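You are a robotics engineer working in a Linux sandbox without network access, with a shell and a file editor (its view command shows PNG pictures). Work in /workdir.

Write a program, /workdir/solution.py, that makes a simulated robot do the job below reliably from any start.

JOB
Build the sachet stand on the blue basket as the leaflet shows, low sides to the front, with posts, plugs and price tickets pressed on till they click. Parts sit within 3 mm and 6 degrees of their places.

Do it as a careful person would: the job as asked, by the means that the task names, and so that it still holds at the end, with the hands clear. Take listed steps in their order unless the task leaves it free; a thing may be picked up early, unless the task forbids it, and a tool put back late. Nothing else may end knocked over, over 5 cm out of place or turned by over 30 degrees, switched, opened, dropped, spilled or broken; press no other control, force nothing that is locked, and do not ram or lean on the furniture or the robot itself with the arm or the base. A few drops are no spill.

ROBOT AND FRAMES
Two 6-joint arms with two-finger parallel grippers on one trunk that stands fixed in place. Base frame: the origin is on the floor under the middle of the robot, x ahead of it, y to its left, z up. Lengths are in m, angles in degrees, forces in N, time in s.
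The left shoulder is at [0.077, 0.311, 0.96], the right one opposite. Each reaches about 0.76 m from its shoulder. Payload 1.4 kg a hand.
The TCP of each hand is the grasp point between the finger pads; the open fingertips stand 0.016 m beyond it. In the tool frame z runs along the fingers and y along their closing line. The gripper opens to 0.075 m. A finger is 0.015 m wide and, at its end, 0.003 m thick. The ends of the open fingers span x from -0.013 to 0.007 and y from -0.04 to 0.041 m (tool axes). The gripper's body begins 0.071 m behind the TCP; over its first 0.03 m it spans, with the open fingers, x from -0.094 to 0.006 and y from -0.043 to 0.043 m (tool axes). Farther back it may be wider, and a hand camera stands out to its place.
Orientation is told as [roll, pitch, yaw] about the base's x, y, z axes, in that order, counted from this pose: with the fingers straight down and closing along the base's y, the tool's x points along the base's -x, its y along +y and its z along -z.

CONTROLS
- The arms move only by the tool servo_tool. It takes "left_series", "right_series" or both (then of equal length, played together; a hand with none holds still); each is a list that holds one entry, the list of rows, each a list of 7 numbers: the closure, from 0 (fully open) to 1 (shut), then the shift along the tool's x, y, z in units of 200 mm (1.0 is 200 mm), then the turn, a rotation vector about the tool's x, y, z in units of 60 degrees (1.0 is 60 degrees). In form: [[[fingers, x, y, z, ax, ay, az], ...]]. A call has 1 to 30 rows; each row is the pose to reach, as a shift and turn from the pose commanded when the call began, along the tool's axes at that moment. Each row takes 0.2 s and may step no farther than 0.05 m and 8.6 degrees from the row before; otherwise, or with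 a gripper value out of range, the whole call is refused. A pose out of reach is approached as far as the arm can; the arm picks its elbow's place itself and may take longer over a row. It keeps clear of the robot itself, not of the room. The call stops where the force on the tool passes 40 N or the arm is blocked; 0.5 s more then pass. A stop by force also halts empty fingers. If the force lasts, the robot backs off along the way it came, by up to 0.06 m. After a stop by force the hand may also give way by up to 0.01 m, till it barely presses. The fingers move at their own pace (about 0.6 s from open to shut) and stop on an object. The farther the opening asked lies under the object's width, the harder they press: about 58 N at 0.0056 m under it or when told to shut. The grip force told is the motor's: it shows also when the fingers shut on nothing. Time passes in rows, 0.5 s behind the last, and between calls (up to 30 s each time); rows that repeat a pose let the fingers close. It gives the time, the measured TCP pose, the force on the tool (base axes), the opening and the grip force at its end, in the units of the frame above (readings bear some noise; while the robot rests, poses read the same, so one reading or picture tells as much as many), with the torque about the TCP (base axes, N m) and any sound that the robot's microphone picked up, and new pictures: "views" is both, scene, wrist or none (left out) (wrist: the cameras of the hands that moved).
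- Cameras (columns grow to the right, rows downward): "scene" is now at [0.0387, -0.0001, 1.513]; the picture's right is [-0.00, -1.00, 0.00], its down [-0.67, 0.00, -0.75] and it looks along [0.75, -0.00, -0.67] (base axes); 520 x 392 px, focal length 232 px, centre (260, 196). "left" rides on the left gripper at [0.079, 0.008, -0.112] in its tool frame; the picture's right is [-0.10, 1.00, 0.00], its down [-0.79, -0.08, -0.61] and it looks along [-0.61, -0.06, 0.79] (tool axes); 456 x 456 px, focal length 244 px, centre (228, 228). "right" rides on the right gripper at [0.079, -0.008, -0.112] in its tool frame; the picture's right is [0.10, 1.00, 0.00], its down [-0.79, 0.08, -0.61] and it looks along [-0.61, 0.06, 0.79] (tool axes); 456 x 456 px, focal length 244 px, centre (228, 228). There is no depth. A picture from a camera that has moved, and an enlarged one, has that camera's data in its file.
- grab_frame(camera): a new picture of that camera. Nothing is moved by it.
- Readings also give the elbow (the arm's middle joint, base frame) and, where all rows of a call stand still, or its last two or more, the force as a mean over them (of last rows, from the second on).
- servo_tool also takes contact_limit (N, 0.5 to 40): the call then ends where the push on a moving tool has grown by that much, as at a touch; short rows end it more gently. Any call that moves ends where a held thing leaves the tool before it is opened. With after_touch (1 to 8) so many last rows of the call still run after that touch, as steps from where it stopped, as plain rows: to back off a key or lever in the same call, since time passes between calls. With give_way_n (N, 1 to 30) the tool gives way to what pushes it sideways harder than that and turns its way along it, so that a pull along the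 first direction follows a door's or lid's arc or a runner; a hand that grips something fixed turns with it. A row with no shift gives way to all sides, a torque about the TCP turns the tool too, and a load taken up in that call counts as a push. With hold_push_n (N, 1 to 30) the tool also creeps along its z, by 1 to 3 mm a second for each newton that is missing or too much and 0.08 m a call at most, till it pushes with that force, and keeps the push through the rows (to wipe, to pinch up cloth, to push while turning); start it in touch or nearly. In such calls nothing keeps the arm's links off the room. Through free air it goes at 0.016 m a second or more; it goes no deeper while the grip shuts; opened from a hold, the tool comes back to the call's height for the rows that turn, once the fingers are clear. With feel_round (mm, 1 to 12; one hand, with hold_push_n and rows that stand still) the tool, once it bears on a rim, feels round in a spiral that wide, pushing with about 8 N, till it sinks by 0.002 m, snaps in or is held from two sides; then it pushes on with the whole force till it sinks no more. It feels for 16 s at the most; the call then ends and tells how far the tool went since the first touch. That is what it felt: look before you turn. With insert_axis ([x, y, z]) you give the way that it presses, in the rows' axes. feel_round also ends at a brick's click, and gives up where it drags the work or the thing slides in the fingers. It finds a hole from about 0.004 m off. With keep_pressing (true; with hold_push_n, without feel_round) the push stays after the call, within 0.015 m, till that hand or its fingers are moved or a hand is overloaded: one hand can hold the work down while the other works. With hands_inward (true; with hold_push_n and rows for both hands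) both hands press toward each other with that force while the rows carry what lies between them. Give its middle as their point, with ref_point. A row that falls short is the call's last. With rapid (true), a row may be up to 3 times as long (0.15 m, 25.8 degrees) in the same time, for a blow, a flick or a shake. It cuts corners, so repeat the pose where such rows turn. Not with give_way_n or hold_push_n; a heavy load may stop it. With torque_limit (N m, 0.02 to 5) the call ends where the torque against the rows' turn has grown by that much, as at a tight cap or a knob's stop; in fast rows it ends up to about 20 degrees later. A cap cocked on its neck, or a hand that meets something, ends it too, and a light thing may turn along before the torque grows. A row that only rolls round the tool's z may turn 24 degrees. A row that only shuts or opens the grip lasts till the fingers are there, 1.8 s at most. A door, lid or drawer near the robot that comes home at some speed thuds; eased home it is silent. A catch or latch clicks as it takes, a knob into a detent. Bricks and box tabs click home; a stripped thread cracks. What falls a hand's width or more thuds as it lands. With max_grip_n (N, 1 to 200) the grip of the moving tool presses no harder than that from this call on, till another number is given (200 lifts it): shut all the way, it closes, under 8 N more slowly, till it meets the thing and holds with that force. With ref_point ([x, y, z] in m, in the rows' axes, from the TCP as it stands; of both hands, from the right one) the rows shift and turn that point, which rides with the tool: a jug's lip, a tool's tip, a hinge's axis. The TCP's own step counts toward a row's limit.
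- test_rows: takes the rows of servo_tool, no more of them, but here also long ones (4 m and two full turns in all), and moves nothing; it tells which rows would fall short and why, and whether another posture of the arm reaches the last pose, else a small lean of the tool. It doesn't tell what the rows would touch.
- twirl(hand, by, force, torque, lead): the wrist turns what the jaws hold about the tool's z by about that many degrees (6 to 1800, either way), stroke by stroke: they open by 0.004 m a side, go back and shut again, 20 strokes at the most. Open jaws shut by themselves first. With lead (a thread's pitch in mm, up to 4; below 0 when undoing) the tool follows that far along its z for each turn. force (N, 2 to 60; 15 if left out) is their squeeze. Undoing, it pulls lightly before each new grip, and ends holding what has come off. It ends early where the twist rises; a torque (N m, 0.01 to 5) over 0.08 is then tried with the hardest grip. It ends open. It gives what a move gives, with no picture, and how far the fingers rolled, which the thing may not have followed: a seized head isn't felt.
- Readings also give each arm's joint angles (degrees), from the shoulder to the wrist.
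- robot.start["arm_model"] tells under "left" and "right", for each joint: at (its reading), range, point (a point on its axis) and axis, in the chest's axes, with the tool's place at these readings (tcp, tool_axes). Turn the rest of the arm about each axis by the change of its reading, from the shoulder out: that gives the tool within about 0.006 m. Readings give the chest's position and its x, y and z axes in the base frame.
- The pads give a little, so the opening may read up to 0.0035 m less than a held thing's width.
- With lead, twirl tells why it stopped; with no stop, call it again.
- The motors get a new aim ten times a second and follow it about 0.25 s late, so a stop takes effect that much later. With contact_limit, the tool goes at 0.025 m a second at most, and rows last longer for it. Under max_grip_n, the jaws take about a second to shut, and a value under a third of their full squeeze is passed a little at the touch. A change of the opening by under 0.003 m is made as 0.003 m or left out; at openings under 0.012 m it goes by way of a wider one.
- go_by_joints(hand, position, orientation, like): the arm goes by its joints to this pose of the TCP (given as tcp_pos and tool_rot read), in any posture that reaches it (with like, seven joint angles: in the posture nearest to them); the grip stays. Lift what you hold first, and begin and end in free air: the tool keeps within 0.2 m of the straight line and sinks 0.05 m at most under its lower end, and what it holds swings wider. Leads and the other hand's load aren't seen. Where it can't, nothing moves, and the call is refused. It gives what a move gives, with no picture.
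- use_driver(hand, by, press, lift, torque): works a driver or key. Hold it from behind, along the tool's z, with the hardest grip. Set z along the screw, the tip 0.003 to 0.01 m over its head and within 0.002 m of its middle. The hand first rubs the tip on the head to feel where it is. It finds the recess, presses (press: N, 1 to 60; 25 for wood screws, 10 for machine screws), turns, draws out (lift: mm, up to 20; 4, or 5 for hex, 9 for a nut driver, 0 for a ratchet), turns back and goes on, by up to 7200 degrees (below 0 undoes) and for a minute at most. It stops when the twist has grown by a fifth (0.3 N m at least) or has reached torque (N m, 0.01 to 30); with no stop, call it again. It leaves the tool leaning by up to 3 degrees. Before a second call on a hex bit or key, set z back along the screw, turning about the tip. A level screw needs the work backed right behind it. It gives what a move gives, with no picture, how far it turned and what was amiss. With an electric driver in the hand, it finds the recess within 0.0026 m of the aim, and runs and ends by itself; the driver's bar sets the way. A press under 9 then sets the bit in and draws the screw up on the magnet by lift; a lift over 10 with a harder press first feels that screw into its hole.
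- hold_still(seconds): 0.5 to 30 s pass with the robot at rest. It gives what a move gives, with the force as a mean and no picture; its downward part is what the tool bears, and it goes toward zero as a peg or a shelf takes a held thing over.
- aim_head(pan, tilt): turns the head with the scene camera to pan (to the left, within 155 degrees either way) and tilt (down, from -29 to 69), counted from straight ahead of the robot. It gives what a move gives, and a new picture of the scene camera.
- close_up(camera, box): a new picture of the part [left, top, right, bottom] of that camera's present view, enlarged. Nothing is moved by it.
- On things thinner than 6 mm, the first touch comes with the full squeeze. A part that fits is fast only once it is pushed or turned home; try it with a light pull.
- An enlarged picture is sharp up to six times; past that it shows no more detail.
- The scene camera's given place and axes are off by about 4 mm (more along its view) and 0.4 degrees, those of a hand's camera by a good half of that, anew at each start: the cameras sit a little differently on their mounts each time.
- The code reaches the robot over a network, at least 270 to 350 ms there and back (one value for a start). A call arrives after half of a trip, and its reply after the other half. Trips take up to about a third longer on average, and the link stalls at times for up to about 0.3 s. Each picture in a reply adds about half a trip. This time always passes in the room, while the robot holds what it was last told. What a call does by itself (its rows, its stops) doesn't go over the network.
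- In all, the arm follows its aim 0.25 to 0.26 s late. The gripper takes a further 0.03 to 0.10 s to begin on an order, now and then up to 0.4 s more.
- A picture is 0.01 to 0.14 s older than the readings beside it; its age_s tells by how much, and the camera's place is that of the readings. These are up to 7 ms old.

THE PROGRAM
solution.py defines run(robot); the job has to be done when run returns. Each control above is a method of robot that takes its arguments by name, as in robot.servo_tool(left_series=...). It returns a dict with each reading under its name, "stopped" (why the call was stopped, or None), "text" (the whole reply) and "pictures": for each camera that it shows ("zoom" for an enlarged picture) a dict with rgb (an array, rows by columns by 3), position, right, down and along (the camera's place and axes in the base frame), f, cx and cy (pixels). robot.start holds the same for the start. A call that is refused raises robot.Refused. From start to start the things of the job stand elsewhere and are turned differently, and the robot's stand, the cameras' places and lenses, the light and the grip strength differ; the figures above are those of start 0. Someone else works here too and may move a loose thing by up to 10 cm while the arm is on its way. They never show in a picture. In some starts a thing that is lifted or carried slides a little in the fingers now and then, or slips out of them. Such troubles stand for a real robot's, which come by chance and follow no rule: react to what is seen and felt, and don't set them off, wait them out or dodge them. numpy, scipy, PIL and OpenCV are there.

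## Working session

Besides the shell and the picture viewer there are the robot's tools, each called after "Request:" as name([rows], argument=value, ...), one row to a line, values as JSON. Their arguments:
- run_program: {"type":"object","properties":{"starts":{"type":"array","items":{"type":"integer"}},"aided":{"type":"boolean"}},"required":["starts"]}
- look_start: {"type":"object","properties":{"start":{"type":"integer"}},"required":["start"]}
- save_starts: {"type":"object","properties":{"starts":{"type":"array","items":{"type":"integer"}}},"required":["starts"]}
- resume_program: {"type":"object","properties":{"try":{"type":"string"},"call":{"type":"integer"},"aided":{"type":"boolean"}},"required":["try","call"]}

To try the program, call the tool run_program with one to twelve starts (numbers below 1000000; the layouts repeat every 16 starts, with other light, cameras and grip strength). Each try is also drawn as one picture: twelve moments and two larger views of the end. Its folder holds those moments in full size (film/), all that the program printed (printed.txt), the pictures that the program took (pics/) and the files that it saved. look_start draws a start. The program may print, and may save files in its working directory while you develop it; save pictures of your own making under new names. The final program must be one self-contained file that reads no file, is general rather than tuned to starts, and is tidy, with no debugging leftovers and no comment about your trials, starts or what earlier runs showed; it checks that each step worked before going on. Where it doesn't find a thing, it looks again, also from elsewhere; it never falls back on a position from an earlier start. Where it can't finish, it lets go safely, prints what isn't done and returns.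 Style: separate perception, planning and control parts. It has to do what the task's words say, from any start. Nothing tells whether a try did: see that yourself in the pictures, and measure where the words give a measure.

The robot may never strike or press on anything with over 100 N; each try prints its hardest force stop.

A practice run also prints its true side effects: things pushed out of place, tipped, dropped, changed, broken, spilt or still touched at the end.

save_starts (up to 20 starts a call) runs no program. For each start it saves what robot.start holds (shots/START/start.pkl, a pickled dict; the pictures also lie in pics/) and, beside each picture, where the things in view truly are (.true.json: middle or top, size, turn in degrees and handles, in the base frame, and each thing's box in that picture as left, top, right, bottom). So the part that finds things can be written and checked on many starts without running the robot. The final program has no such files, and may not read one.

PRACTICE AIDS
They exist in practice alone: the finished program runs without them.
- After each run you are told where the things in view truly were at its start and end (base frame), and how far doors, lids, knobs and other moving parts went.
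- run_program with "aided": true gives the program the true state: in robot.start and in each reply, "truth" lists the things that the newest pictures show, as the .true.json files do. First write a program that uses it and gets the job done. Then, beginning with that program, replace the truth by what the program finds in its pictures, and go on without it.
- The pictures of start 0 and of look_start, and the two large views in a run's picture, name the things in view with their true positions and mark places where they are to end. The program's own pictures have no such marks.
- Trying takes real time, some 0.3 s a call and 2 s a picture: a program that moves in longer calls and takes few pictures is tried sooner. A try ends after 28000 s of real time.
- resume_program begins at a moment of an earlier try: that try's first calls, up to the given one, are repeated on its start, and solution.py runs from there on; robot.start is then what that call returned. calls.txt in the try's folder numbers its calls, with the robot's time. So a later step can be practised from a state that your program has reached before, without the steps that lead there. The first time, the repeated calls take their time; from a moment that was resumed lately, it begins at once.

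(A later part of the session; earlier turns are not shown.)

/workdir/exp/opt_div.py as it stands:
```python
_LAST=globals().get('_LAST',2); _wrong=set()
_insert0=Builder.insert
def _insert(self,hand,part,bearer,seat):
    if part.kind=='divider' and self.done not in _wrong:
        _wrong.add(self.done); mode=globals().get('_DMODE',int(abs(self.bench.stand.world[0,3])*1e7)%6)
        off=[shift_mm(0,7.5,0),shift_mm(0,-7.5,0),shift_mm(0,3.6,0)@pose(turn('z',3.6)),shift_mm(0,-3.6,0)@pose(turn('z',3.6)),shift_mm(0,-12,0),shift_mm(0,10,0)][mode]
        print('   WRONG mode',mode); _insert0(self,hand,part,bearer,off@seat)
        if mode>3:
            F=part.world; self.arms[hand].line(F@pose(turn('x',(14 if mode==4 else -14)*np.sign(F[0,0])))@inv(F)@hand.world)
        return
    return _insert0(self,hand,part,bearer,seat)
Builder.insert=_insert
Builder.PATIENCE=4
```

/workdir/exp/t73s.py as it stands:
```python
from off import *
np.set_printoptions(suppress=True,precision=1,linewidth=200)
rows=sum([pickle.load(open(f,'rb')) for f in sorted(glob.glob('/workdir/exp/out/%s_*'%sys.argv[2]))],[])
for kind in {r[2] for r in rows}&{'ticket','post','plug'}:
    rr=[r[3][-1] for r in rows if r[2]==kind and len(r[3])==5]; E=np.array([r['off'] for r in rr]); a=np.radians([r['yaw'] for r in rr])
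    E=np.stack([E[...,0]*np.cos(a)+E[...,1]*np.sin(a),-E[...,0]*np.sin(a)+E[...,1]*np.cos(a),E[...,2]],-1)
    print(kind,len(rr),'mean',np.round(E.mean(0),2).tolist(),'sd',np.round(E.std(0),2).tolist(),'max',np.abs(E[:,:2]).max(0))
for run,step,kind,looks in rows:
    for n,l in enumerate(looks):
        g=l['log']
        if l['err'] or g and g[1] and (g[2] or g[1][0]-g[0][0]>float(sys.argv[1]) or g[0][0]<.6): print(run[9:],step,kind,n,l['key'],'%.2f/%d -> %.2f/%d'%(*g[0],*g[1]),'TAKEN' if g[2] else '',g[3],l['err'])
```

Request:
run_program(starts=[160,161,162,163,164,165,166,168,169,172], aided=true)

```text
start 160: the program ran to its end; ended at 368 s after 149 calls; force stops 0; side effects: none; picture: runs/033_start160/film.png
truly, at the start (base frame, m): blue basket middle [0.635, -0.045, 0.762], turned -97.0 degrees; basket divider middle [0.529, -0.216, 0.774], turned -94.0 degrees; red basket middle [0.733, 0.218, 0.762], turned -117.0 degrees; basket divider middle [0.526, -0.256, 0.774], turned -94.0 degrees; green basket middle [0.692, -0.35, 0.762], turned -92.0 degrees; basket divider middle [0.523, -0.296, 0.774], turned -94.0 degrees; header sign middle [0.769, -0.043, 0.781], turned -90.0 degrees; blue price ticket middle [0.491, -0.106, 0.769], turned -96.0 degrees; blue post middle [0.488, 0.304, 0.788], turned -87.0 degrees; blue post middle [0.49, 0.264, 0.788], turned -87.0 degrees; blue post middle [0.492, 0.224, 0.788], turned -87.0 degrees; blue post middle [0.494, 0.184, 0.788], turned -87.0 degrees; red price ticket middle [0.503, 0.01, 0.769], turned -96.0 degrees; red post middle [0.532, 0.306, 0.788], turned -87.0 degrees; red post middle [0.534, 0.266, 0.788], turned -87.0 degrees; red post middle [0.536, 0.226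, 0.788], turned -87.0 degrees
truly, at the end (base frame, m): blue basket middle [0.636, -0.045, 0.762], turned -97.0 degrees; basket divider middle [0.529, -0.216, 0.774], turned -94.0 degrees; red basket middle [0.733, 0.218, 0.762], turned -117.0 degrees; basket divider middle [0.526, -0.256, 0.774], turned -94.0 degrees; green basket middle [0.692, -0.35, 0.762], turned -92.0 degrees; basket divider middle [0.637, -0.045, 0.77], turned -97.0 degrees; header sign middle [0.769, -0.043, 0.781], turned -90.0 degrees; blue price ticket middle [0.582, 0.007, 0.773], turned -96.0 degrees; blue post middle [0.488, 0.304, 0.788], turned -87.0 degrees; blue post middle [0.49, 0.264, 0.788], turned -87.0 degrees; blue post middle [0.492, 0.224, 0.788], turned -87.0 degrees; blue post middle [0.494, 0.184, 0.788], turned -87.0 degrees; red price ticket middle [0.502, 0.01, 0.769], turned -96.0 degrees; red post middle [0.532, 0.306, 0.788], turned -87.0 degrees; red post middle [0.534, 0.266, 0.788], turned -87.0 degrees; red post middle [0.536, 0.226, 0.788], turned -87.0 degrees

start 161: the program ran to its end; ended at 538 s after 199 calls; force stops 0; side effects: none; picture: runs/033_start161/film.png
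truly, at the start (base frame, m): blue basket middle [0.613, -0.067, 0.762], turned -75.0 degrees; basket divider middle [0.481, -0.231, 0.774], turned -92.0 degrees; red basket middle [0.699, 0.212, 0.762], turned -79.0 degrees; basket divider middle [0.479, -0.271, 0.774], turned -92.0 degrees; green basket middle [0.691, -0.333, 0.762], turned -93.0 degrees; basket divider middle [0.478, -0.311, 0.774], turned -92.0 degrees; header sign middle [0.75, -0.063, 0.781], turned -89.0 degrees; blue price ticket middle [0.465, -0.008, 0.769], turned -87.0 degrees; blue post middle [0.5, 0.31, 0.788], turned -118.0 degrees; blue post middle [0.481, 0.274, 0.788], turned -118.0 degrees; blue post middle [0.463, 0.239, 0.788], turned -118.0 degrees; blue post middle [0.444, 0.204, 0.788], turned -118.0 degrees; red price ticket middle [0.458, 0.108, 0.769], turned -87.0 degrees; red post middle [0.539, 0.289, 0.788], turned -118.0 degrees; red post middle [0.52, 0.254, 0.788], turned -118.0 degrees; red post middle [0.502, 0.218, 0.788], turned -118.0 degrees
truly, at the end (base frame, m): blue basket middle [0.615, -0.066, 0.762], turned -74.0 degrees; basket divider middle [0.481, -0.231, 0.774], turned -92.0 degrees; red basket middle [0.699, 0.212, 0.762], turned -79.0 degrees; basket divider middle [0.479, -0.271, 0.774], turned -92.0 degrees; green basket middle [0.691, -0.333, 0.762], turned -93.0 degrees; basket divider middle [0.608, -0.043, 0.765], turned -73.0 degrees; header sign middle [0.75, -0.063, 0.781], turned -89.0 degrees; blue price ticket middle [0.545, -0.039, 0.773], turned -74.0 degrees; blue post middle [0.5, 0.31, 0.788], turned -118.0 degrees; blue post middle [0.481, 0.274, 0.788], turned -118.0 degrees; blue post middle [0.463, 0.239, 0.788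], turned -118.0 degrees; blue post middle [0.444, 0.204, 0.788], turned -118.0 degrees; red price ticket middle [0.458, 0.108, 0.769], turned -87.0 degrees; red post middle [0.539, 0.289, 0.788], turned -118.0 degrees; red post middle [0.52, 0.254, 0.788], turned -118.0 degrees; red post middle [0.502, 0.218, 0.788], turned -118.0 degrees

start 162: the program ran to its end; ended at 584 s after 209 calls; force stops 0; side effects: none; picture: runs/033_start162/film.png
truly, at the start (base frame, m): blue basket middle [0.641, -0.046, 0.762], turned -88.0 degrees; basket divider middle [0.466, -0.223, 0.774], turned -92.0 degrees; red basket middle [0.798, 0.2, 0.762], turned -74.0 degrees; basket divider middle [0.465, -0.263, 0.774], turned -92.0 degrees; green basket middle [0.69, -0.314, 0.762], turned -73.0 degrees; basket divider middle [0.464, -0.303, 0.774], turned -92.0 degrees; header sign middle [0.775, -0.05, 0.781], turned -99.0 degrees; blue price ticket middle [0.485, -0.081, 0.769], turned -82.0 degrees; blue post middle [0.437, 0.239, 0.788], turned -68.0 degrees; blue post middle [0.453, 0.202, 0.788], turned -68.0 degrees; blue post middle [0.468, 0.165, 0.788], turned -68.0 degrees; blue post middle [0.483, 0.128, 0.788], turned -68.0 degrees; red price ticket middle [0.469, 0.034, 0.769], turned -82.0 degrees; red post middle [0.478, 0.256, 0.788], turned -68.0 degrees; red post middle [0.493, 0.219, 0.788], turned -68.0 degrees; red post middle [0.509, 0.182, 0.788], turned -68.0 degrees
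truly, at the end (base frame, m): blue basket middle [0.642, -0.045, 0.762], turned -89.0 degrees; basket divider middle [0.466, -0.223, 0.774], turned -92.0 degrees; red basket middle [0.798, 0.2, 0.762], turned -74.0 degrees; basket divider middle [0.465, -0.263, 0.774], turned -92.0 degrees; green basket middle [0.69, -0.314, 0.762], turned -73.0 degrees; basket divider middle [0.642, -0.082, 0.745], turned -89.0 degrees; header sign middle [0.775, -0.05, 0.781], turned -99.0 degrees; blue price ticket middle [0.581, -0.002, 0.773], turned -88.0 degrees; blue post middle [0.437, 0.239, 0.788], turned -68.0 degrees; blue post middle [0.453, 0.202, 0.788], turned -68.0 degrees; blue post middle [0.468, 0.165, 0.788], turned -68.0 degrees; blue post middle [0.483, 0.128, 0.788], turned -68.0 degrees; red price ticket middle [0.469, 0.034, 0.769], turned -82.0 degrees; red post middle [0.478, 0.256, 0.788], turned -68.0 degrees; red post middle [0.493, 0.219, 0.788], turned -68.0 degrees; red post middle [0.509, 0.182, 0.788], turned -68.0 degrees

start 163: the program ran to its end; ended at 291 s after 122 calls; force stops 0; side effects: none; picture: runs/033_start163/film.png
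truly, at the start (base frame, m): blue basket middle [0.593, -0.05, 0.762], turned -83.0 degrees; basket divider middle [0.479, -0.209, 0.774], turned -89.0 degrees; red basket middle [0.685, 0.211, 0.762], turned -81.0 degrees; basket divider middle [0.48, -0.249, 0.774], turned -89.0 degrees; green basket middle [0.651, -0.351, 0.762], turned -84.0 degrees; basket divider middle [0.48, -0.289, 0.774], turned -89.0 degrees; header sign middle [0.759, -0.108, 0.781], turned -84.0 degrees; blue price ticket middle [0.466, -0.133, 0.769], turned -89.0 degrees; blue post middle [0.435, 0.239, 0.788], turned -66.0 degrees; blue post middle [0.451, 0.203, 0.788], turned -66.0 degrees; blue post middle [0.468, 0.166, 0.788], turned -66.0 degrees; blue post middle [0.484, 0.13, 0.788], turned -66.0 degrees; red price ticket middle [0.463, -0.017, 0.769], turned -89.0 degrees; red post middle [0.476, 0.257, 0.788], turned -66.0 degrees; red post middle [0.492, 0.221, 0.788], turned -66.0 degrees; red post middle [0.508, 0.184, 0.788], turned -66.0 degrees
truly, at the end (base frame, m): blue basket middle [0.593, -0.05, 0.762], turned -83.0 degrees; basket divider middle [0.479, -0.209, 0.774], turned -89.0 degrees; red basket middle [0.685, 0.211, 0.762], turned -81.0 degrees; basket divider middle [0.48, -0.249, 0.774], turned -89.0 degrees; green basket middle [0.651, -0.351, 0.762], turned -84.0 degrees; basket divider middle [0.593, -0.05, 0.77], turned -83.0 degrees; header sign middle [0.759, -0.108, 0.781], turned -84.0 degrees; blue price ticket middle [0.528, -0.013, 0.773], turned -83.0 degrees; blue post middle [0.435, 0.239, 0.788], turned -66.0 degrees; blue post middle [0.451, 0.203, 0.788], turned -66.0 degrees; blue post middle [0.468, 0.166, 0.788], turned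 -66.0 degrees; blue post middle [0.484, 0.13, 0.788], turned -66.0 degrees; red price ticket middle [0.463, -0.017, 0.769], turned -88.0 degrees; red post middle [0.476, 0.257, 0.788], turned -66.0 degrees; red post middle [0.492, 0.221, 0.788], turned -66.0 degrees; red post middle [0.508, 0.184, 0.788], turned -66.0 degrees

start 164: the program ran to its end; ended at 548 s after 205 calls; force stops 0; side effects: none; picture: runs/033_start164/film.png
truly, at the start (base frame, m): blue basket middle [0.602, -0.068, 0.762], turned -90.0 degrees; basket divider middle [0.498, -0.239, 0.774], turned -77.0 degrees; red basket middle [0.762, 0.247, 0.762], turned -105.0 degrees; basket divider middle [0.507, -0.278, 0.774], turned -77.0 degrees; green basket middle [0.684, -0.358, 0.762], turned -99.0 degrees; basket divider middle [0.517, -0.317, 0.774], turned -77.0 degrees; header sign middle [0.784, -0.083, 0.781], turned -107.0 degrees; blue price ticket middle [0.495, -0.142, 0.769], turned -89.0 degrees; blue post middle [0.469, 0.209, 0.788], turned -93.0 degrees; blue post middle [0.467, 0.169, 0.788], turned -93.0 degrees; blue post middle [0.465, 0.129, 0.788], turned -93.0 degrees; blue post middle [0.463, 0.089, 0.788], turned -93.0 degrees; red price ticket middle [0.493, -0.026, 0.769], turned -89.0 degrees; red post middle [0.513, 0.206, 0.788], turned -93.0 degrees; red post middle [0.511, 0.166, 0.788], turned -93.0 degrees; red post middle [0.509, 0.126, 0.788], turned -93.0 degrees
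truly, at the end (base frame, m): blue basket middle [0.596, -0.069, 0.762], turned -88.0 degrees; basket divider middle [0.498, -0.239, 0.774], turned -77.0 degrees; red basket middle [0.762, 0.247, 0.762], turned -105.0 degrees; basket divider middle [0.507, -0.278, 0.774], turned -77.0 degrees; green basket middle [0.684, -0.358, 0.762], turned -99.0 degrees; basket divider middle [0.595, -0.045, 0.765], turned -87.0 degrees; header sign middle [0.784, -0.083, 0.781], turned -107.0 degrees; blue price ticket middle [0.534, -0.026, 0.773], turned -89.0 degrees; blue post middle [0.469, 0.209, 0.788], turned -93.0 degrees; blue post middle [0.467, 0.169, 0.788], turned -93.0 degrees; blue post middle [0.465, 0.129, 0.788], turned -93.0 degrees; blue post middle [0.463, 0.089, 0.788], turned -93.0 degrees; red price ticket middle [0.493, -0.026, 0.769], turned -89.0 degrees; red post middle [0.513, 0.206, 0.788], turned -93.0 degrees; red post middle [0.511, 0.166, 0.788], turned -93.0 degrees; red post middle [0.509, 0.126, 0.788], turned -93.0 degrees

start 165: the program ran to its end; ended at 543 s after 209 calls; force stops 0; side effects: none; picture: runs/033_start165/film.png
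truly, at the start (base frame, m): blue basket middle [0.607, -0.054, 0.762], turned -83.0 degrees; basket divider middle [0.507, -0.229, 0.774], turned -95.0 degrees; red basket middle [0.704, 0.257, 0.762], turned -76.0 degrees; basket divider middle [0.503, -0.269, 0.774], turned -95.0 degrees; green basket middle [0.671, -0.335, 0.762], turned -79.0 degrees; basket divider middle [0.499, -0.309, 0.774], turned -95.0 degrees; header sign middle [0.745, -0.036, 0.781], turned -83.0 degrees; blue price ticket middle [0.459, -0.139, 0.769], turned -93.0 degrees; blue post middle [0.447, 0.284, 0.788], turned -97.0 degrees; blue post middle [0.442, 0.244, 0.788], turned -97.0 degrees; blue post middle [0.437, 0.205, 0.788], turned -97.0 degrees; blue post middle [0.433, 0.165, 0.788], turned -97.0 degrees; red price ticket middle [0.466, -0.023, 0.769], turned -93.0 degrees; red post middle [0.49, 0.279, 0.788], turned -97.0 degrees; red post middle [0.486, 0.239, 0.788], turned -97.0 degrees; red post middle [0.481, 0.2, 0.788], turned -97.0 degrees
truly, at the end (base frame, m): blue basket middle [0.608, -0.052, 0.762], turned -83.0 degrees; basket divider middle [0.507, -0.229, 0.774], turned -95.0 degrees; red basket middle [0.704, 0.257, 0.762], turned -76.0 degrees; basket divider middle [0.503, -0.269, 0.774], turned -95.0 degrees; green basket middle [0.671, -0.335, 0.762], turned -79.0 degrees; basket divider middle [0.605, -0.027, 0.765], turned -81.0 degrees; header sign middle [0.745, -0.036, 0.781], turned -83.0 degrees; blue price ticket middle [0.543, -0.014, 0.773], turned -83.0 degrees; blue post middle [0.447, 0.284, 0.788], turned -97.0 degrees; blue post middle [0.442, 0.244, 0.788], turned -97.0 degrees; blue post middle [0.437, 0.205, 0.788],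 turned -97.0 degrees; blue post middle [0.433, 0.165, 0.788], turned -97.0 degrees; red price ticket middle [0.466, -0.023, 0.769], turned -93.0 degrees; red post middle [0.49, 0.279, 0.788], turned -97.0 degrees; red post middle [0.486, 0.239, 0.788], turned -97.0 degrees; red post middle [0.481, 0.2, 0.788], turned -97.0 degrees

start 166: the program ran to its end; ended at 331 s after 135 calls; force stops 0; side effects: none; picture: runs/033_start166/film.png
truly, at the start (base frame, m): blue basket middle [0.637, -0.045, 0.762], turned -86.0 degrees; basket divider middle [0.49, -0.209, 0.774], turned -96.0 degrees; red basket middle [0.659, 0.215, 0.762], turned -94.0 degrees; basket divider middle [0.485, -0.249, 0.774], turned -96.0 degrees; green basket middle [0.676, -0.329, 0.762], turned -97.0 degrees; basket divider middle [0.481, -0.289, 0.774], turned -96.0 degrees; header sign middle [0.758, -0.05, 0.781], turned -90.0 degrees; blue price ticket middle [0.505, -0.12, 0.769], turned -81.0 degrees; blue post middle [0.462, 0.225, 0.788], turned -79.0 degrees; blue post middle [0.469, 0.186, 0.788], turned -79.0 degrees; blue post middle [0.476, 0.147, 0.788], turned -79.0 degrees; blue post middle [0.484, 0.107, 0.788], turned -79.0 degrees; red price ticket middle [0.486, -0.006, 0.769], turned -81.0 degrees; red post middle [0.505, 0.233, 0.788], turned -79.0 degrees; red post middle [0.512, 0.194, 0.788], turned -79.0 degrees; red post middle [0.52, 0.155, 0.788], turned -79.0 degrees
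truly, at the end (base frame, m): blue basket middle [0.631, -0.046, 0.762], turned -85.0 degrees; basket divider middle [0.49, -0.209, 0.774], turned -96.0 degrees; red basket middle [0.659, 0.215, 0.762], turned -94.0 degrees; basket divider middle [0.485, -0.249, 0.774], turned -96.0 degrees; green basket middle [0.676, -0.329, 0.762], turned -97.0 degrees; basket divider middle [0.632, -0.046, 0.77], turned -85.0 degrees; header sign middle [0.758, -0.05, 0.781], turned -90.0 degrees; blue price ticket middle [0.568, -0.006, 0.773], turned -86.0 degrees; blue post middle [0.462, 0.225, 0.788], turned -79.0 degrees; blue post middle [0.469, 0.186, 0.788], turned -79.0 degrees; blue post middle [0.476, 0.147, 0.788], turned -79.0 degrees; blue post middle [0.484, 0.107, 0.788], turned -79.0 degrees; red price ticket middle [0.487, -0.006, 0.769], turned -80.0 degrees; red post middle [0.505, 0.233, 0.788], turned -79.0 degrees; red post middle [0.512, 0.194, 0.788], turned -79.0 degrees; red post middle [0.52, 0.155, 0.788], turned -79.0 degrees

start 168: the program ran to its end; ended at 322 s after 137 calls; force stops 0; side effects: none; picture: runs/033_start168/film.png
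truly, at the start (base frame, m): blue basket middle [0.622, -0.045, 0.762], turned -86.0 degrees; basket divider middle [0.463, -0.231, 0.774], turned -96.0 degrees; red basket middle [0.706, 0.228, 0.762], turned -56.0 degrees; basket divider middle [0.458, -0.271, 0.774], turned -96.0 degrees; green basket middle [0.689, -0.311, 0.762], turned -92.0 degrees; basket divider middle [0.454, -0.311, 0.774], turned -96.0 degrees; header sign middle [0.74, -0.052, 0.781], turned -89.0 degrees; blue price ticket middle [0.471, -0.11, 0.769], turned -94.0 degrees; blue post middle [0.445, 0.283, 0.788], turned -84.0 degrees; blue post middle [0.449, 0.244, 0.788], turned -84.0 degrees; blue post middle [0.453, 0.204, 0.788], turned -84.0 degrees; blue post middle [0.457, 0.164, 0.788], turned -84.0 degrees; red price ticket middle [0.479, 0.006, 0.769], turned -94.0 degrees; red post middle [0.488, 0.288, 0.788], turned -84.0 degrees; red post middle [0.493, 0.248, 0.788], turned -84.0 degrees; red post middle [0.497, 0.208, 0.788], turned -84.0 degrees
truly, at the end (base frame, m): blue basket middle [0.625, -0.044, 0.762], turned -86.0 degrees; basket divider middle [0.463, -0.231, 0.774], turned -96.0 degrees; red basket middle [0.706, 0.228, 0.762], turned -56.0 degrees; basket divider middle [0.458, -0.271, 0.774], turned -96.0 degrees; green basket middle [0.689, -0.311, 0.762], turned -92.0 degrees; basket divider middle [0.625, -0.044, 0.77], turned -86.0 degrees; header sign middle [0.74, -0.052, 0.781], turned -89.0 degrees; blue price ticket middle [0.562, -0.003, 0.773], turned -86.0 degrees; blue post middle [0.445, 0.283, 0.788], turned -84.0 degrees; blue post middle [0.449, 0.244, 0.788], turned -84.0 degrees; blue post middle [0.453, 0.204, 0.788], turned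 -84.0 degrees; blue post middle [0.457, 0.164, 0.788], turned -84.0 degrees; red price ticket middle [0.479, 0.006, 0.769], turned -94.0 degrees; red post middle [0.488, 0.288, 0.788], turned -84.0 degrees; red post middle [0.493, 0.248, 0.788], turned -84.0 degrees; red post middle [0.497, 0.208, 0.788], turned -84.0 degrees

start 169: the program ran to its end; ended at 312 s after 127 calls; force stops 0; side effects: none; picture: runs/033_start169/film.png
truly, at the start (base frame, m): blue basket middle [0.622, -0.078, 0.762], turned -94.0 degrees; basket divider middle [0.509, -0.233, 0.774], turned -94.0 degrees; red basket middle [0.666, 0.203, 0.762], turned -90.0 degrees; green basket middle [0.695, -0.35, 0.762], turned -108.0 degrees; basket divider middle [0.503, -0.312, 0.774], turned -94.0 degrees; header sign middle [0.763, -0.076, 0.781], turned -82.0 degrees; blue price ticket middle [0.499, -0.082, 0.769], turned -74.0 degrees; blue post middle [0.473, 0.24, 0.788], turned -85.0 degrees; blue post middle [0.477, 0.2, 0.788], turned -85.0 degrees; blue post middle [0.48, 0.16, 0.788], turned -85.0 degrees; blue post middle [0.484, 0.121, 0.788], turned -85.0 degrees; red price ticket middle [0.467, 0.029, 0.769], turned -74.0 degrees; red post middle [0.517, 0.244, 0.788], turned -85.0 degrees; red post middle [0.52, 0.204, 0.788], turned -85.0 degrees; red post middle [0.524, 0.164, 0.788], turned -85.0 degrees; red post middle [0.528, 0.125, 0.788], turned -85.0 degrees
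truly, at the end (base frame, m): blue basket middle [0.623, -0.077, 0.762], turned -93.0 degrees; basket divider middle [0.509, -0.233, 0.774], turned -94.0 degrees; red basket middle [0.666, 0.203, 0.762], turned -90.0 degrees; basket divider middle [0.506, -0.273, 0.774], turned -94.0 degrees; green basket middle [0.695, -0.35, 0.762], turned -108.0 degrees; basket divider middle [0.622, -0.077, 0.77], turned -93.0 degrees; header sign middle [0.763, -0.076, 0.781], turned -82.0 degrees; blue price ticket middle [0.565, -0.029, 0.773], turned -94.0 degrees; blue post middle [0.473, 0.24, 0.788], turned -85.0 degrees; blue post middle [0.477, 0.2, 0.788], turned -85.0 degrees; blue post middle [0.48, 0.16, 0.788], turned -85.0 degrees; blue post middle [0.484, 0.121, 0.788], turned -85.0 degrees; red price ticket middle [0.467, 0.029, 0.769], turned -74.0 degrees; red post middle [0.517, 0.244, 0.788], turned -85.0 degrees; red post middle [0.52, 0.204, 0.788], turned -85.0 degrees; red post middle [0.524, 0.164, 0.788], turned -85.0 degrees

start 172: the program ran to its end; ended at 824 s after 300 calls; force stops 0; side effects: none; picture: runs/033_start172/film.png
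truly, at the start (base frame, m): blue basket middle [0.601, -0.056, 0.762], turned -93.0 degrees; basket divider middle [0.527, -0.209, 0.774], turned -93.0 degrees; red basket middle [0.72, 0.207, 0.762], turned -81.0 degrees; basket divider middle [0.525, -0.249, 0.774], turned -93.0 degrees; green basket middle [0.677, -0.363, 0.762], turned -93.0 degrees; basket divider middle [0.523, -0.289, 0.774], turned -93.0 degrees; header sign middle [0.782, -0.077, 0.781], turned -82.0 degrees; blue price ticket middle [0.449, -0.092, 0.769], turned -92.0 degrees; blue post middle [0.451, 0.221, 0.788], turned -77.0 degrees; blue post middle [0.46, 0.182, 0.788], turned -77.0 degrees; blue post middle [0.47, 0.143, 0.788], turned -77.0 degrees; blue post middle [0.479, 0.104, 0.788], turned -77.0 degrees; red price ticket middle [0.453, 0.023, 0.769], turned -92.0 degrees; red post middle [0.494, 0.231, 0.788], turned -77.0 degrees; red post middle [0.503, 0.192, 0.788], turned -77.0 degrees; red post middle [0.512, 0.153, 0.788], turned -77.0 degrees
truly, at the end (base frame, m): blue basket middle [0.611, -0.056, 0.762], turned -92.0 degrees; basket divider middle [0.527, -0.209, 0.774], turned -93.0 degrees; red basket middle [0.72, 0.207, 0.762], turned -81.0 degrees; basket divider middle [0.525, -0.249, 0.774], turned -93.0 degrees; green basket middle [0.677, -0.363, 0.762], turned -93.0 degrees; basket divider middle [0.611, -0.063, 0.77], turned -92.0 degrees; header sign middle [0.782, -0.077, 0.781], turned -82.0 degrees; blue price ticket middle [0.553, -0.009, 0.773], turned -92.0 degrees; blue post middle [0.451, 0.221, 0.788], turned -77.0 degrees; blue post middle [0.46, 0.182, 0.788], turned -77.0 degrees; blue post middle [0.47, 0.143, 0.788], turned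 -77.0 degrees; blue post middle [0.479, 0.104, 0.788], turned -77.0 degrees; red price ticket middle [0.453, 0.023, 0.769], turned -92.0 degrees; red post middle [0.494, 0.231, 0.788], turned -77.0 degrees; red post middle [0.503, 0.192, 0.788], turned -77.0 degrees; red post middle [0.512, 0.153, 0.788], turned -77.0 degrees
```

```bash
cd /workdir; for s in 160 161 162 163 164 165 166 168 169 172; do echo "## $s"; sed -n '/WRONG/,$p' runs/033_start$s/printed.txt | grep -E "WRONG|again|recog|cannot|Error|hold|fingers c|seen" | awk '/fingers c/{f=1;next} /seen/{if(f)print;next} {f=0;print}' | sed -E 's/ +/ /g' | cut -c1-110 | head -24; done
```

```text
## 160
 WRONG mode 0
 seen c101 [0.1 8.2 0.6] [ 0.5 -0.2 0.2] F 
the white divider does not sit in its place; looking again
 hold right white divider tilt 48 hd 0 [-4. 0. 47.] w 3 q [30. 68. 51. 20. 27. 28.]
 seen c114 [0.1 8.2 0.6] [ 0.5 -0.2 0.2] F 
 seen c117 [0.1 8.2 0.6] [ 0.5 -0.2 0.2] F 
 seen c133 [-7.3 -0. 33.2] [ 0.2 -0.3 -0. ] F 
 seen c145 [ 0. -0.2 1.5] [-0.7 -0. -0.1] F 
 seen c149 [0.2 0.3 0.1] [ 0. -0.1 -0.2] F 
 if s.done >= _LAST: raise RuntimeError('dev stop')
RuntimeError: dev stop
## 161
 WRONG mode 5
the white divider is not where it was; looking again
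 hold right white divider tilt 36 hd 0 [-3. 0. 48.] w 3 q [23. 61. 60. 23. 3. 10.]
the white divider is not where it was; looking again
 recognise c120 False 3 views [ 473. -316. 774.] -> [610. -70. 770.] lean 0 blue basket
 recognise c127 True 3 views [620. -44. 756.] -> [604. -47. 765.] lean 38 None
no hand can take the white divider; looking again
 recognise c149 False 3 views [ 473. -316. 774.] -> [604. -47. 765.] lean 38 None
 recognise c156 True 3 views [620. -44. 756.] -> [604. -47. 765.] lean 38 None
no hand can take the white divider; looking again
 recognise c178 False 3 views [ 473. -316. 774.] -> [604. -47. 765.] lean 38 None
 recognise c185 True 3 views [620. -44. 756.] -> [604. -47. 765.] lean 38 None
cannot go on: no hand can take the white divider
## 162
 WRONG mode 4
the white divider is not where it was; looking again
 hold right white divider tilt 44 hd 0 [-3. 0. 48.] w 3 q [27. 66. 54. 18. 17. 18.]
the white divider is not where it was; looking again
 recognise c126 False 3 views [ 462. -301. 774.] -> [640. -42. 770.] lean 0 blue basket
 recognise c133 True 3 views [634. -72. 756.] -> [640. -80. 745.] lean 91 None
no hand can take the white divider; looking again
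 recognise c156 False 3 views [ 462. -301. 774.] -> [640. -80. 745.] lean 91 None
 recognise c163 True 3 views [634. -72. 756.] -> [640. -80. 745.] lean 91 None
no hand can take the white divider; looking again
 recognise c186 False 3 views [ 462. -301. 774.] -> [640. -80. 745.] lean 91 None
 recognise c193 True 3 views [634. -72. 756.] -> [639. -80. 746.] lean 88 None
cannot go on: no hand can take the white divider
## 163
 WRONG mode 2
 seen c80 [ 0.1 2.7 -0.6] [-0.4 0.5 3.4] F 
the white divider does not sit in its place; looking again
 hold right white divider tilt 36 hd 0 [-3. 0. 48.] w 3 q [28. 58. 66. 20. 11. 12.]
 seen c92 [ 0.1 2.7 -0.6] [-0.4 0.5 3.4] F 
 seen c98 [ 0.1 2.7 -0.6] [-0.4 0.5 3.4] F 
 seen c110 [-6.4 -0.6 36.6] [ 0.2 0.1 -0.4] F 
 seen c119 [ 0.5 -0.3 -0.2] [-0.2 0. -0. ] F 
 seen c122 [ 0.1 -0. 0. ] [ 0.1 -0. -0.1] F 
 if s.done >= _LAST: raise RuntimeError('dev stop')
RuntimeError: dev stop
## 164
 WRONG mode 5
the white divider is not where it was; looking again
 hold right white divider tilt 32 hd 0 [-3. 0. 48.] w 3 q [26. 58. 62. 26. 11. 22.]
the white divider is not where it was; looking again
 recognise c126 False 3 views [ 513. -316. 774.] -> [592. -67. 770.] lean 0 blue basket
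 recognise c133 True 3 views [603. -47. 756.] -> [592. -44. 765.] lean 38 None
no hand can take the white divider; looking again
 recognise c155 False 3 views [ 513. -316. 774.] -> [592. -44. 765.] lean 38 None
 recognise c162 True 3 views [603. -47. 756.] -> [592. -44. 765.] lean 38 None
no hand can take the white divider; looking again
 recognise c184 False 3 views [ 513. -316. 774.] -> [592. -44. 765.] lean 38 None
 recognise c191 True 3 views [603. -47. 756.] -> [592. -44. 765.] lean 38 None
cannot go on: no hand can take the white divider
## 165
 WRONG mode 5
the white divider is not where it was; looking again
 hold right white divider tilt 36 hd 0 [-3. 0. 48.] w 3 q [28. 60. 60. 22. 13. 16.]
the white divider is not where it was; looking again
 recognise c126 False 3 views [ 494. -314. 774.] -> [604. -57. 770.] lean 0 blue basket
 recognise c133 True 3 views [615. -32. 756.] -> [602. -32. 766.] lean 38 None
no hand can take the white divider; looking again
 recognise c156 False 3 views [ 494. -314. 774.] -> [602. -32. 766.] lean 38 None
 recognise c163 True 3 views [615. -32. 756.] -> [602. -32. 765.] lean 38 None
no hand can take the white divider; looking again
 recognise c186 False 3 views [ 494. -314. 774.] -> [602. -32. 765.] lean 38 None
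 recognise c193 True 3 views [615. -32. 756.] -> [602. -32. 765.] lean 38 None
cannot go on: no hand can take the white divider
## 166
 WRONG mode 0
 seen c90 [0.4 6.3 0.1] [-1. 0.4 -0.2] F 
the white divider does not sit in its place; looking again
 hold right white divider tilt 44 hd 0 [-3. 0. 48.] w 3 q [28. 66. 54. 18. 16. 16.]
 seen c103 [0.4 6.3 0.1] [-1. 0.4 -0.2] F 
 seen c107 [0.4 6.3 0.1] [-1. 0.4 -0.2] F 
 seen c119 [-9.4 -1.6 33.3] [0.3 0.2 0.4] F 
 seen c132 [ 0.4 -0.7 0.4] [-0.4 0.3 -0.2] F 
 seen c135 [ 0.1 -0.2 0.1] [ 0. 0. -0.1] F 
 if s.done >= _LAST: raise RuntimeError('dev stop')
RuntimeError: dev stop
## 168
 WRONG mode 0
 seen c88 [ 1.5 7.9 -0.4] [-0.4 -0.8 -0. ] F 
the white divider does not sit in its place; looking again
 hold right white divider tilt 44 hd 0 [-3. 0. 48.] w 3 q [27. 62. 62. 14. 13. 23.]
 seen c102 [ 1.5 7.9 -0.4] [-0.4 -0.8 -0. ] F 
 seen c105 [ 1.5 7.9 -0.4] [-0.4 -0.8 -0. ] F 
 seen c119 [-7.8 -1.6 36.3] [0.2 0.4 0.2] F 
 seen c134 [ 0.1 -0.2 0.3] [-0.6 -0.1 -0.1] F 
 seen c137 [-0.1 -0.4 -0.1] [-0. 0.3 -0.1] F 
 if s.done >= _LAST: raise RuntimeError('dev stop')
RuntimeError: dev stop
## 169
 WRONG mode 0
 seen c87 [ 0.7 8.2 -0.1] [-0.5 -0.1 -0.1] F 
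the white divider does not sit in its place; looking again
 hold right white divider tilt 40 hd 0 [-3. 0. 48.] w 3 q [25. 60. 63. 18. 16. 22.]
 seen c99 [ 0.7 8.2 -0.1] [-0.5 -0.1 -0.1] F 
 seen c102 [ 0.7 8.2 -0.1] [-0.5 -0.1 -0.1] F 
 seen c114 [-5.2 0. 39.7] [-0.1 -0.1 0.2] F 
 seen c124 [ 0. -0. -0.1] [-0.6 -0.2 0.2] F 
 seen c127 [-0.2 -0.1 -0.1] [-0.2 -0. 0.2] F 
 if s.done >= _LAST: raise RuntimeError('dev stop')
RuntimeError: dev stop
## 172
 WRONG mode 1
 seen c127 [-0.6 -4.8 3.1] [-1.5 -5.1 1.7] F 
the white divider does not sit in its place; looking again
 hold right white divider tilt 44 hd 0 [-3. 0. 48.] w 3 q [25. 58. 70. 12. 15. 26.]
the white divider is not where it was; looking again
 recognise c162 False 3 views [ 518. -287. 774.] -> [606. -61. 773.] lean 5 blue basket
 recognise c169 False 3 views [352. 552. 751.] -> [606. -61. 773.] lean 5 blue basket
 recognise c176 False 3 views [ 345. -543. 751.] -> [606. -61. 773.] lean 5 blue basket
 recognise c183 False 3 views [347. 464. 752.] -> [606. -61. 773.] lean 5 blue basket
 hold right white divider tilt 44 hd 0 [-3. 0. 48.] w 3 q [26. 58. 70. 11. 15. 26.]
the white divider is not where it was; looking again
 recognise c211 False 3 views [ 518. -287. 774.] -> [606. -61. 773.] lean 5 blue basket
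 recognise c218 False 3 views [ 345. -543. 751.] -> [606. -61. 773.] lean 5 blue basket
 recognise c225 False 3 views [352. 552. 751.] -> [606. -61. 773.] lean 5 blue basket
 recognise c231 False 3 views [347. 464. 752.] -> [605. -61. 773.] lean 5 blue basket
 hold right white divider tilt 44 hd 0 [-3. 0. 48.] w 3 q [25. 58. 71. 11. 15. 26.]
the white divider is not where it was; looking again
 recognise c259 False 3 views [ 518. -287. 774.] -> [606. -61. 773.] lean 5 blue basket
 recognise c266 False 3 views [352. 550. 751.] -> [606. -61. 773.] lean 5 blue basket
 recognise c273 False 3 views [ 345. -543. 751.] -> [606. -61. 773.] lean 5 blue basket
 recognise c280 False 3 views [347. 464. 752.] -> [606. -61. 773.] lean 5 blue basket
 hold right white divider tilt 44 hd 0 [-3. 0. 48.] w 3 q [25. 58. 70. 11. 15. 26.]
cannot go on: the white divider is not where it was
```

```bash
cd /workdir && ls && ls exp/out | wc -l && tail -3 /tmp/old.log /tmp/new.log; ./py exp/t73s.py 0.1 old; ./py exp/t73s.py 0.1 new
```

```text
bak
build.py
dev.py
exp
ln.sh
mont.py
pics
py
runs
shots
show.sh
solution.py
src
start0
tools.py
tri.sh
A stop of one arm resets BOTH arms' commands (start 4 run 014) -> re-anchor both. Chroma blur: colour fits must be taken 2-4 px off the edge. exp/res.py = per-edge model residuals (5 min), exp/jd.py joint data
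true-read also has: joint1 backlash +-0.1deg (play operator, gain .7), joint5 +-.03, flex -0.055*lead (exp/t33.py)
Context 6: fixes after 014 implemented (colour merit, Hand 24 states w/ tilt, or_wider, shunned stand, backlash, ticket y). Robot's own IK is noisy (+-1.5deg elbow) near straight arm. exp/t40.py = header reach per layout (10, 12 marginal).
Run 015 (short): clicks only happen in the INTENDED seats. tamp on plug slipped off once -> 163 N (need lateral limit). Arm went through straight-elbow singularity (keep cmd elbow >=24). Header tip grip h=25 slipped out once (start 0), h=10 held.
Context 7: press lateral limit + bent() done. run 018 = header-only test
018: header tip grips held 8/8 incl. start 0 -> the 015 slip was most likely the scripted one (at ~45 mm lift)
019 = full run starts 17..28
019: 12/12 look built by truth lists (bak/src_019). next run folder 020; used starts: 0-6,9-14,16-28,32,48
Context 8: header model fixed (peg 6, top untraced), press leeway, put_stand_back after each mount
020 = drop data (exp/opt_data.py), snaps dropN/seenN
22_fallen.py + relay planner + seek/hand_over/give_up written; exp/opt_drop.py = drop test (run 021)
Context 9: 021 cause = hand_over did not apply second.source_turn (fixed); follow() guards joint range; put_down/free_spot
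022 = aided drop test 0,6,9,11 after fix (no force stops); next folder 023
42
ticket 50 mean [-0.43, 0.16, 2.31] sd [0.48, 0.46, 0.89] max [2.  1.3]
29 1 divider 7 fit043 0.33/61 -> 0.48/62  [-2.7 -0.1  0.1 -0.   2.8  1.2] 
29 1 divider 8 fit046 0.48/63 -> 0.82/68 TAKEN [-2.8  0.1 -0.4  0.1 15.1 -0.2] 
29 1 divider 9 fit058 0.58/71 -> 0.68/68  [-1.8  0.3  3.  -0.   4.   0.1] 
29 1 divider 11 fit062 0.56/70 -> 0.57/68  [-0.3  0.1  0.  -0.2  4.4 -0.4] 
29 1 divider 12 fit065 0.57/72 -> 0.67/69  [-0.7 -0.1 -3.5  0.4  1.4 -0.4] 
29 1 divider 13 fit077 0.61/71 -> 0.72/67  [-0.6  0.1 -3.6  0.3  1.4 -0.6] 
29 1 divider 14 fit080 0.47/74 -> 0.71/70 TAKEN [-0.2  0.1 -0.3  0.1  4.3 -0.4] 
29 1 divider 17 fit083 0.57/69 -> 0.65/69  [ 0.7 -0.2  4.4  0.7  4.1  0.1] 
29 1 divider 18 fit093 0.58/71 -> 0.61/71  [ 1.9 -0.1 -1.2  0.  -1.5 -0.4] 
29 8 divider 3 fit164 0.73/73 -> 0.84/79  [ 0.9 -0.2 -0.2  0.7  5.1 -4.2] 
29 14 ticket 4 fit211 0.57/28 -> 0.56/27  [ 0.3  0.  -0.3 -0.1  0.3  0.1] 
36 7 ticket 2 fit072 0.54/28 -> 0.54/26  [-0.5  0.   1.4  0.  -1.1  0.2] 
36 7 ticket 4 fit074 0.59/22 -> 0.59/22  [ 0.4 -0.1 -0.5  0.1  0.4  0. ] 
36 14 ticket 4 fit127 0.52/21 -> 0.52/21  [ 0.3 -0.  -0.2  0.   0.3  0. ] 
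45 15 divider 3 fit128 0.67/72 -> 0.85/75 TAKEN [-1.1  0.1 -0.5  0.6  1.3 -4.2] 
50 7 ticket 7 fit087 0.53/30 -> 0.55/29  [ 0.2 -0.  -0.4 -0.1  0.5 -0. ] 
50 7 ticket 8 fit088 0.53/30 -> 0.57/30  [ 0.4 -0.1 -1.1 -0.1  2.   0.1] 
50 7 ticket 16 fit114 0.55/29 -> 0.59/29  [ 0.4 -0.  -1.1 -0.2  2.3  0.1] 
50 7 ticket 17 fit115 0.55/29 -> 0.59/29  [ 0.3 -0.1 -0.9 -0.3  1.8  0.1] 
50 14 ticket 2 fit167 0.59/34 -> 0.61/33  [-0.1  0.1  1.1 -0.3 -2.   0.2] 
50 15 divider 3 fit200 0.65/84 -> 0.76/85  [ 4.1 -0.2  7.7  1.1  7.8 -0.1] 
ticket 50 mean [-0.42, 0.16, 2.3] sd [0.49, 0.46, 0.89] max [2.  1.4]
29 1 divider 7 fit043 0.27/55 -> 0.63/43 TAKEN [-3.1 -0.  -0.7  0.  14.6 -0.1] 
29 1 divider 9 fit058 0.57/44 -> 0.70/40  [-0.1  0.   0.1 -0.   4.5 -0. ] 
29 1 divider 10 fit061 0.57/44 -> 0.72/39  [-0.1  0.   0.3 -0.1  4.9 -0.2] 
29 1 divider 11 fit062 0.52/42 -> 0.60/40  [-0.2 -0.   0.2 -0.1  4.9 -0.2] 
29 1 divider 12 fit065 0.45/44 -> 0.67/39  [-0.3 -0.   0.4 -0.   5.  -0.3] 
29 1 divider 13 fit077 0.58/43 -> 0.70/43  [ 0.6  0.   1.8 -0.1  2.6  0. ] 
29 1 divider 14 fit080 0.47/43 -> 0.69/39 TAKEN [-0.2 -0.   0.4  0.   5.  -0.2] 
29 1 divider 17 fit083 0.59/39 -> 0.62/39  [ 0.3  0.  -0.2 -0.   0.1 -0. ] 
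29 1 divider 18 fit093 0.54/41 -> 0.67/42  [ 1.1  0.   1.7 -0.1 -2.5 -0.1] 
29 1 divider 19 fit096 0.59/41 -> 0.67/43  [ 1.2  0.   1.7 -0.  -2.5  0. ] 
29 14 ticket 4 fit211 0.57/28 -> 0.61/28  [ 0.4  0.  -0.4 -0.   0.4  0. ] 
36 7 ticket 2 fit072 0.54/28 -> 0.56/27  [-0.5  0.   1.4 -0.  -1.1  0. ] 
36 7 ticket 4 fit074 0.59/22 -> 0.59/22  [ 0.4 -0.  -0.4  0.   0.4 -0. ] 
36 14 ticket 4 fit127 0.52/21 -> 0.52/21  [ 0.3 -0.  -0.2  0.   0.2 -0. ] 
50 7 ticket 7 fit087 0.53/30 -> 0.57/30  [ 0.4 -0.  -1.1  0.   2.1  0. ] 
50 7 ticket 8 fit088 0.53/30 -> 0.57/30  [ 0.2 -0.  -0.6 -0.   1.2  0. ] 
50 7 ticket 16 fit114 0.55/29 -> 0.57/28  [ 0.3  0.  -1.1 -0.   2.8  0. ] 
50 7 ticket 17 fit115 0.55/29 -> 0.52/29  [ 0.3  0.  -0.8 -0.   1.6  0. ] 
50 14 ticket 2 fit167 0.59/34 -> 0.61/33  [-0.   0.   0.9 -0.  -1.6  0. ] tail: option used in invalid context -- 3
```

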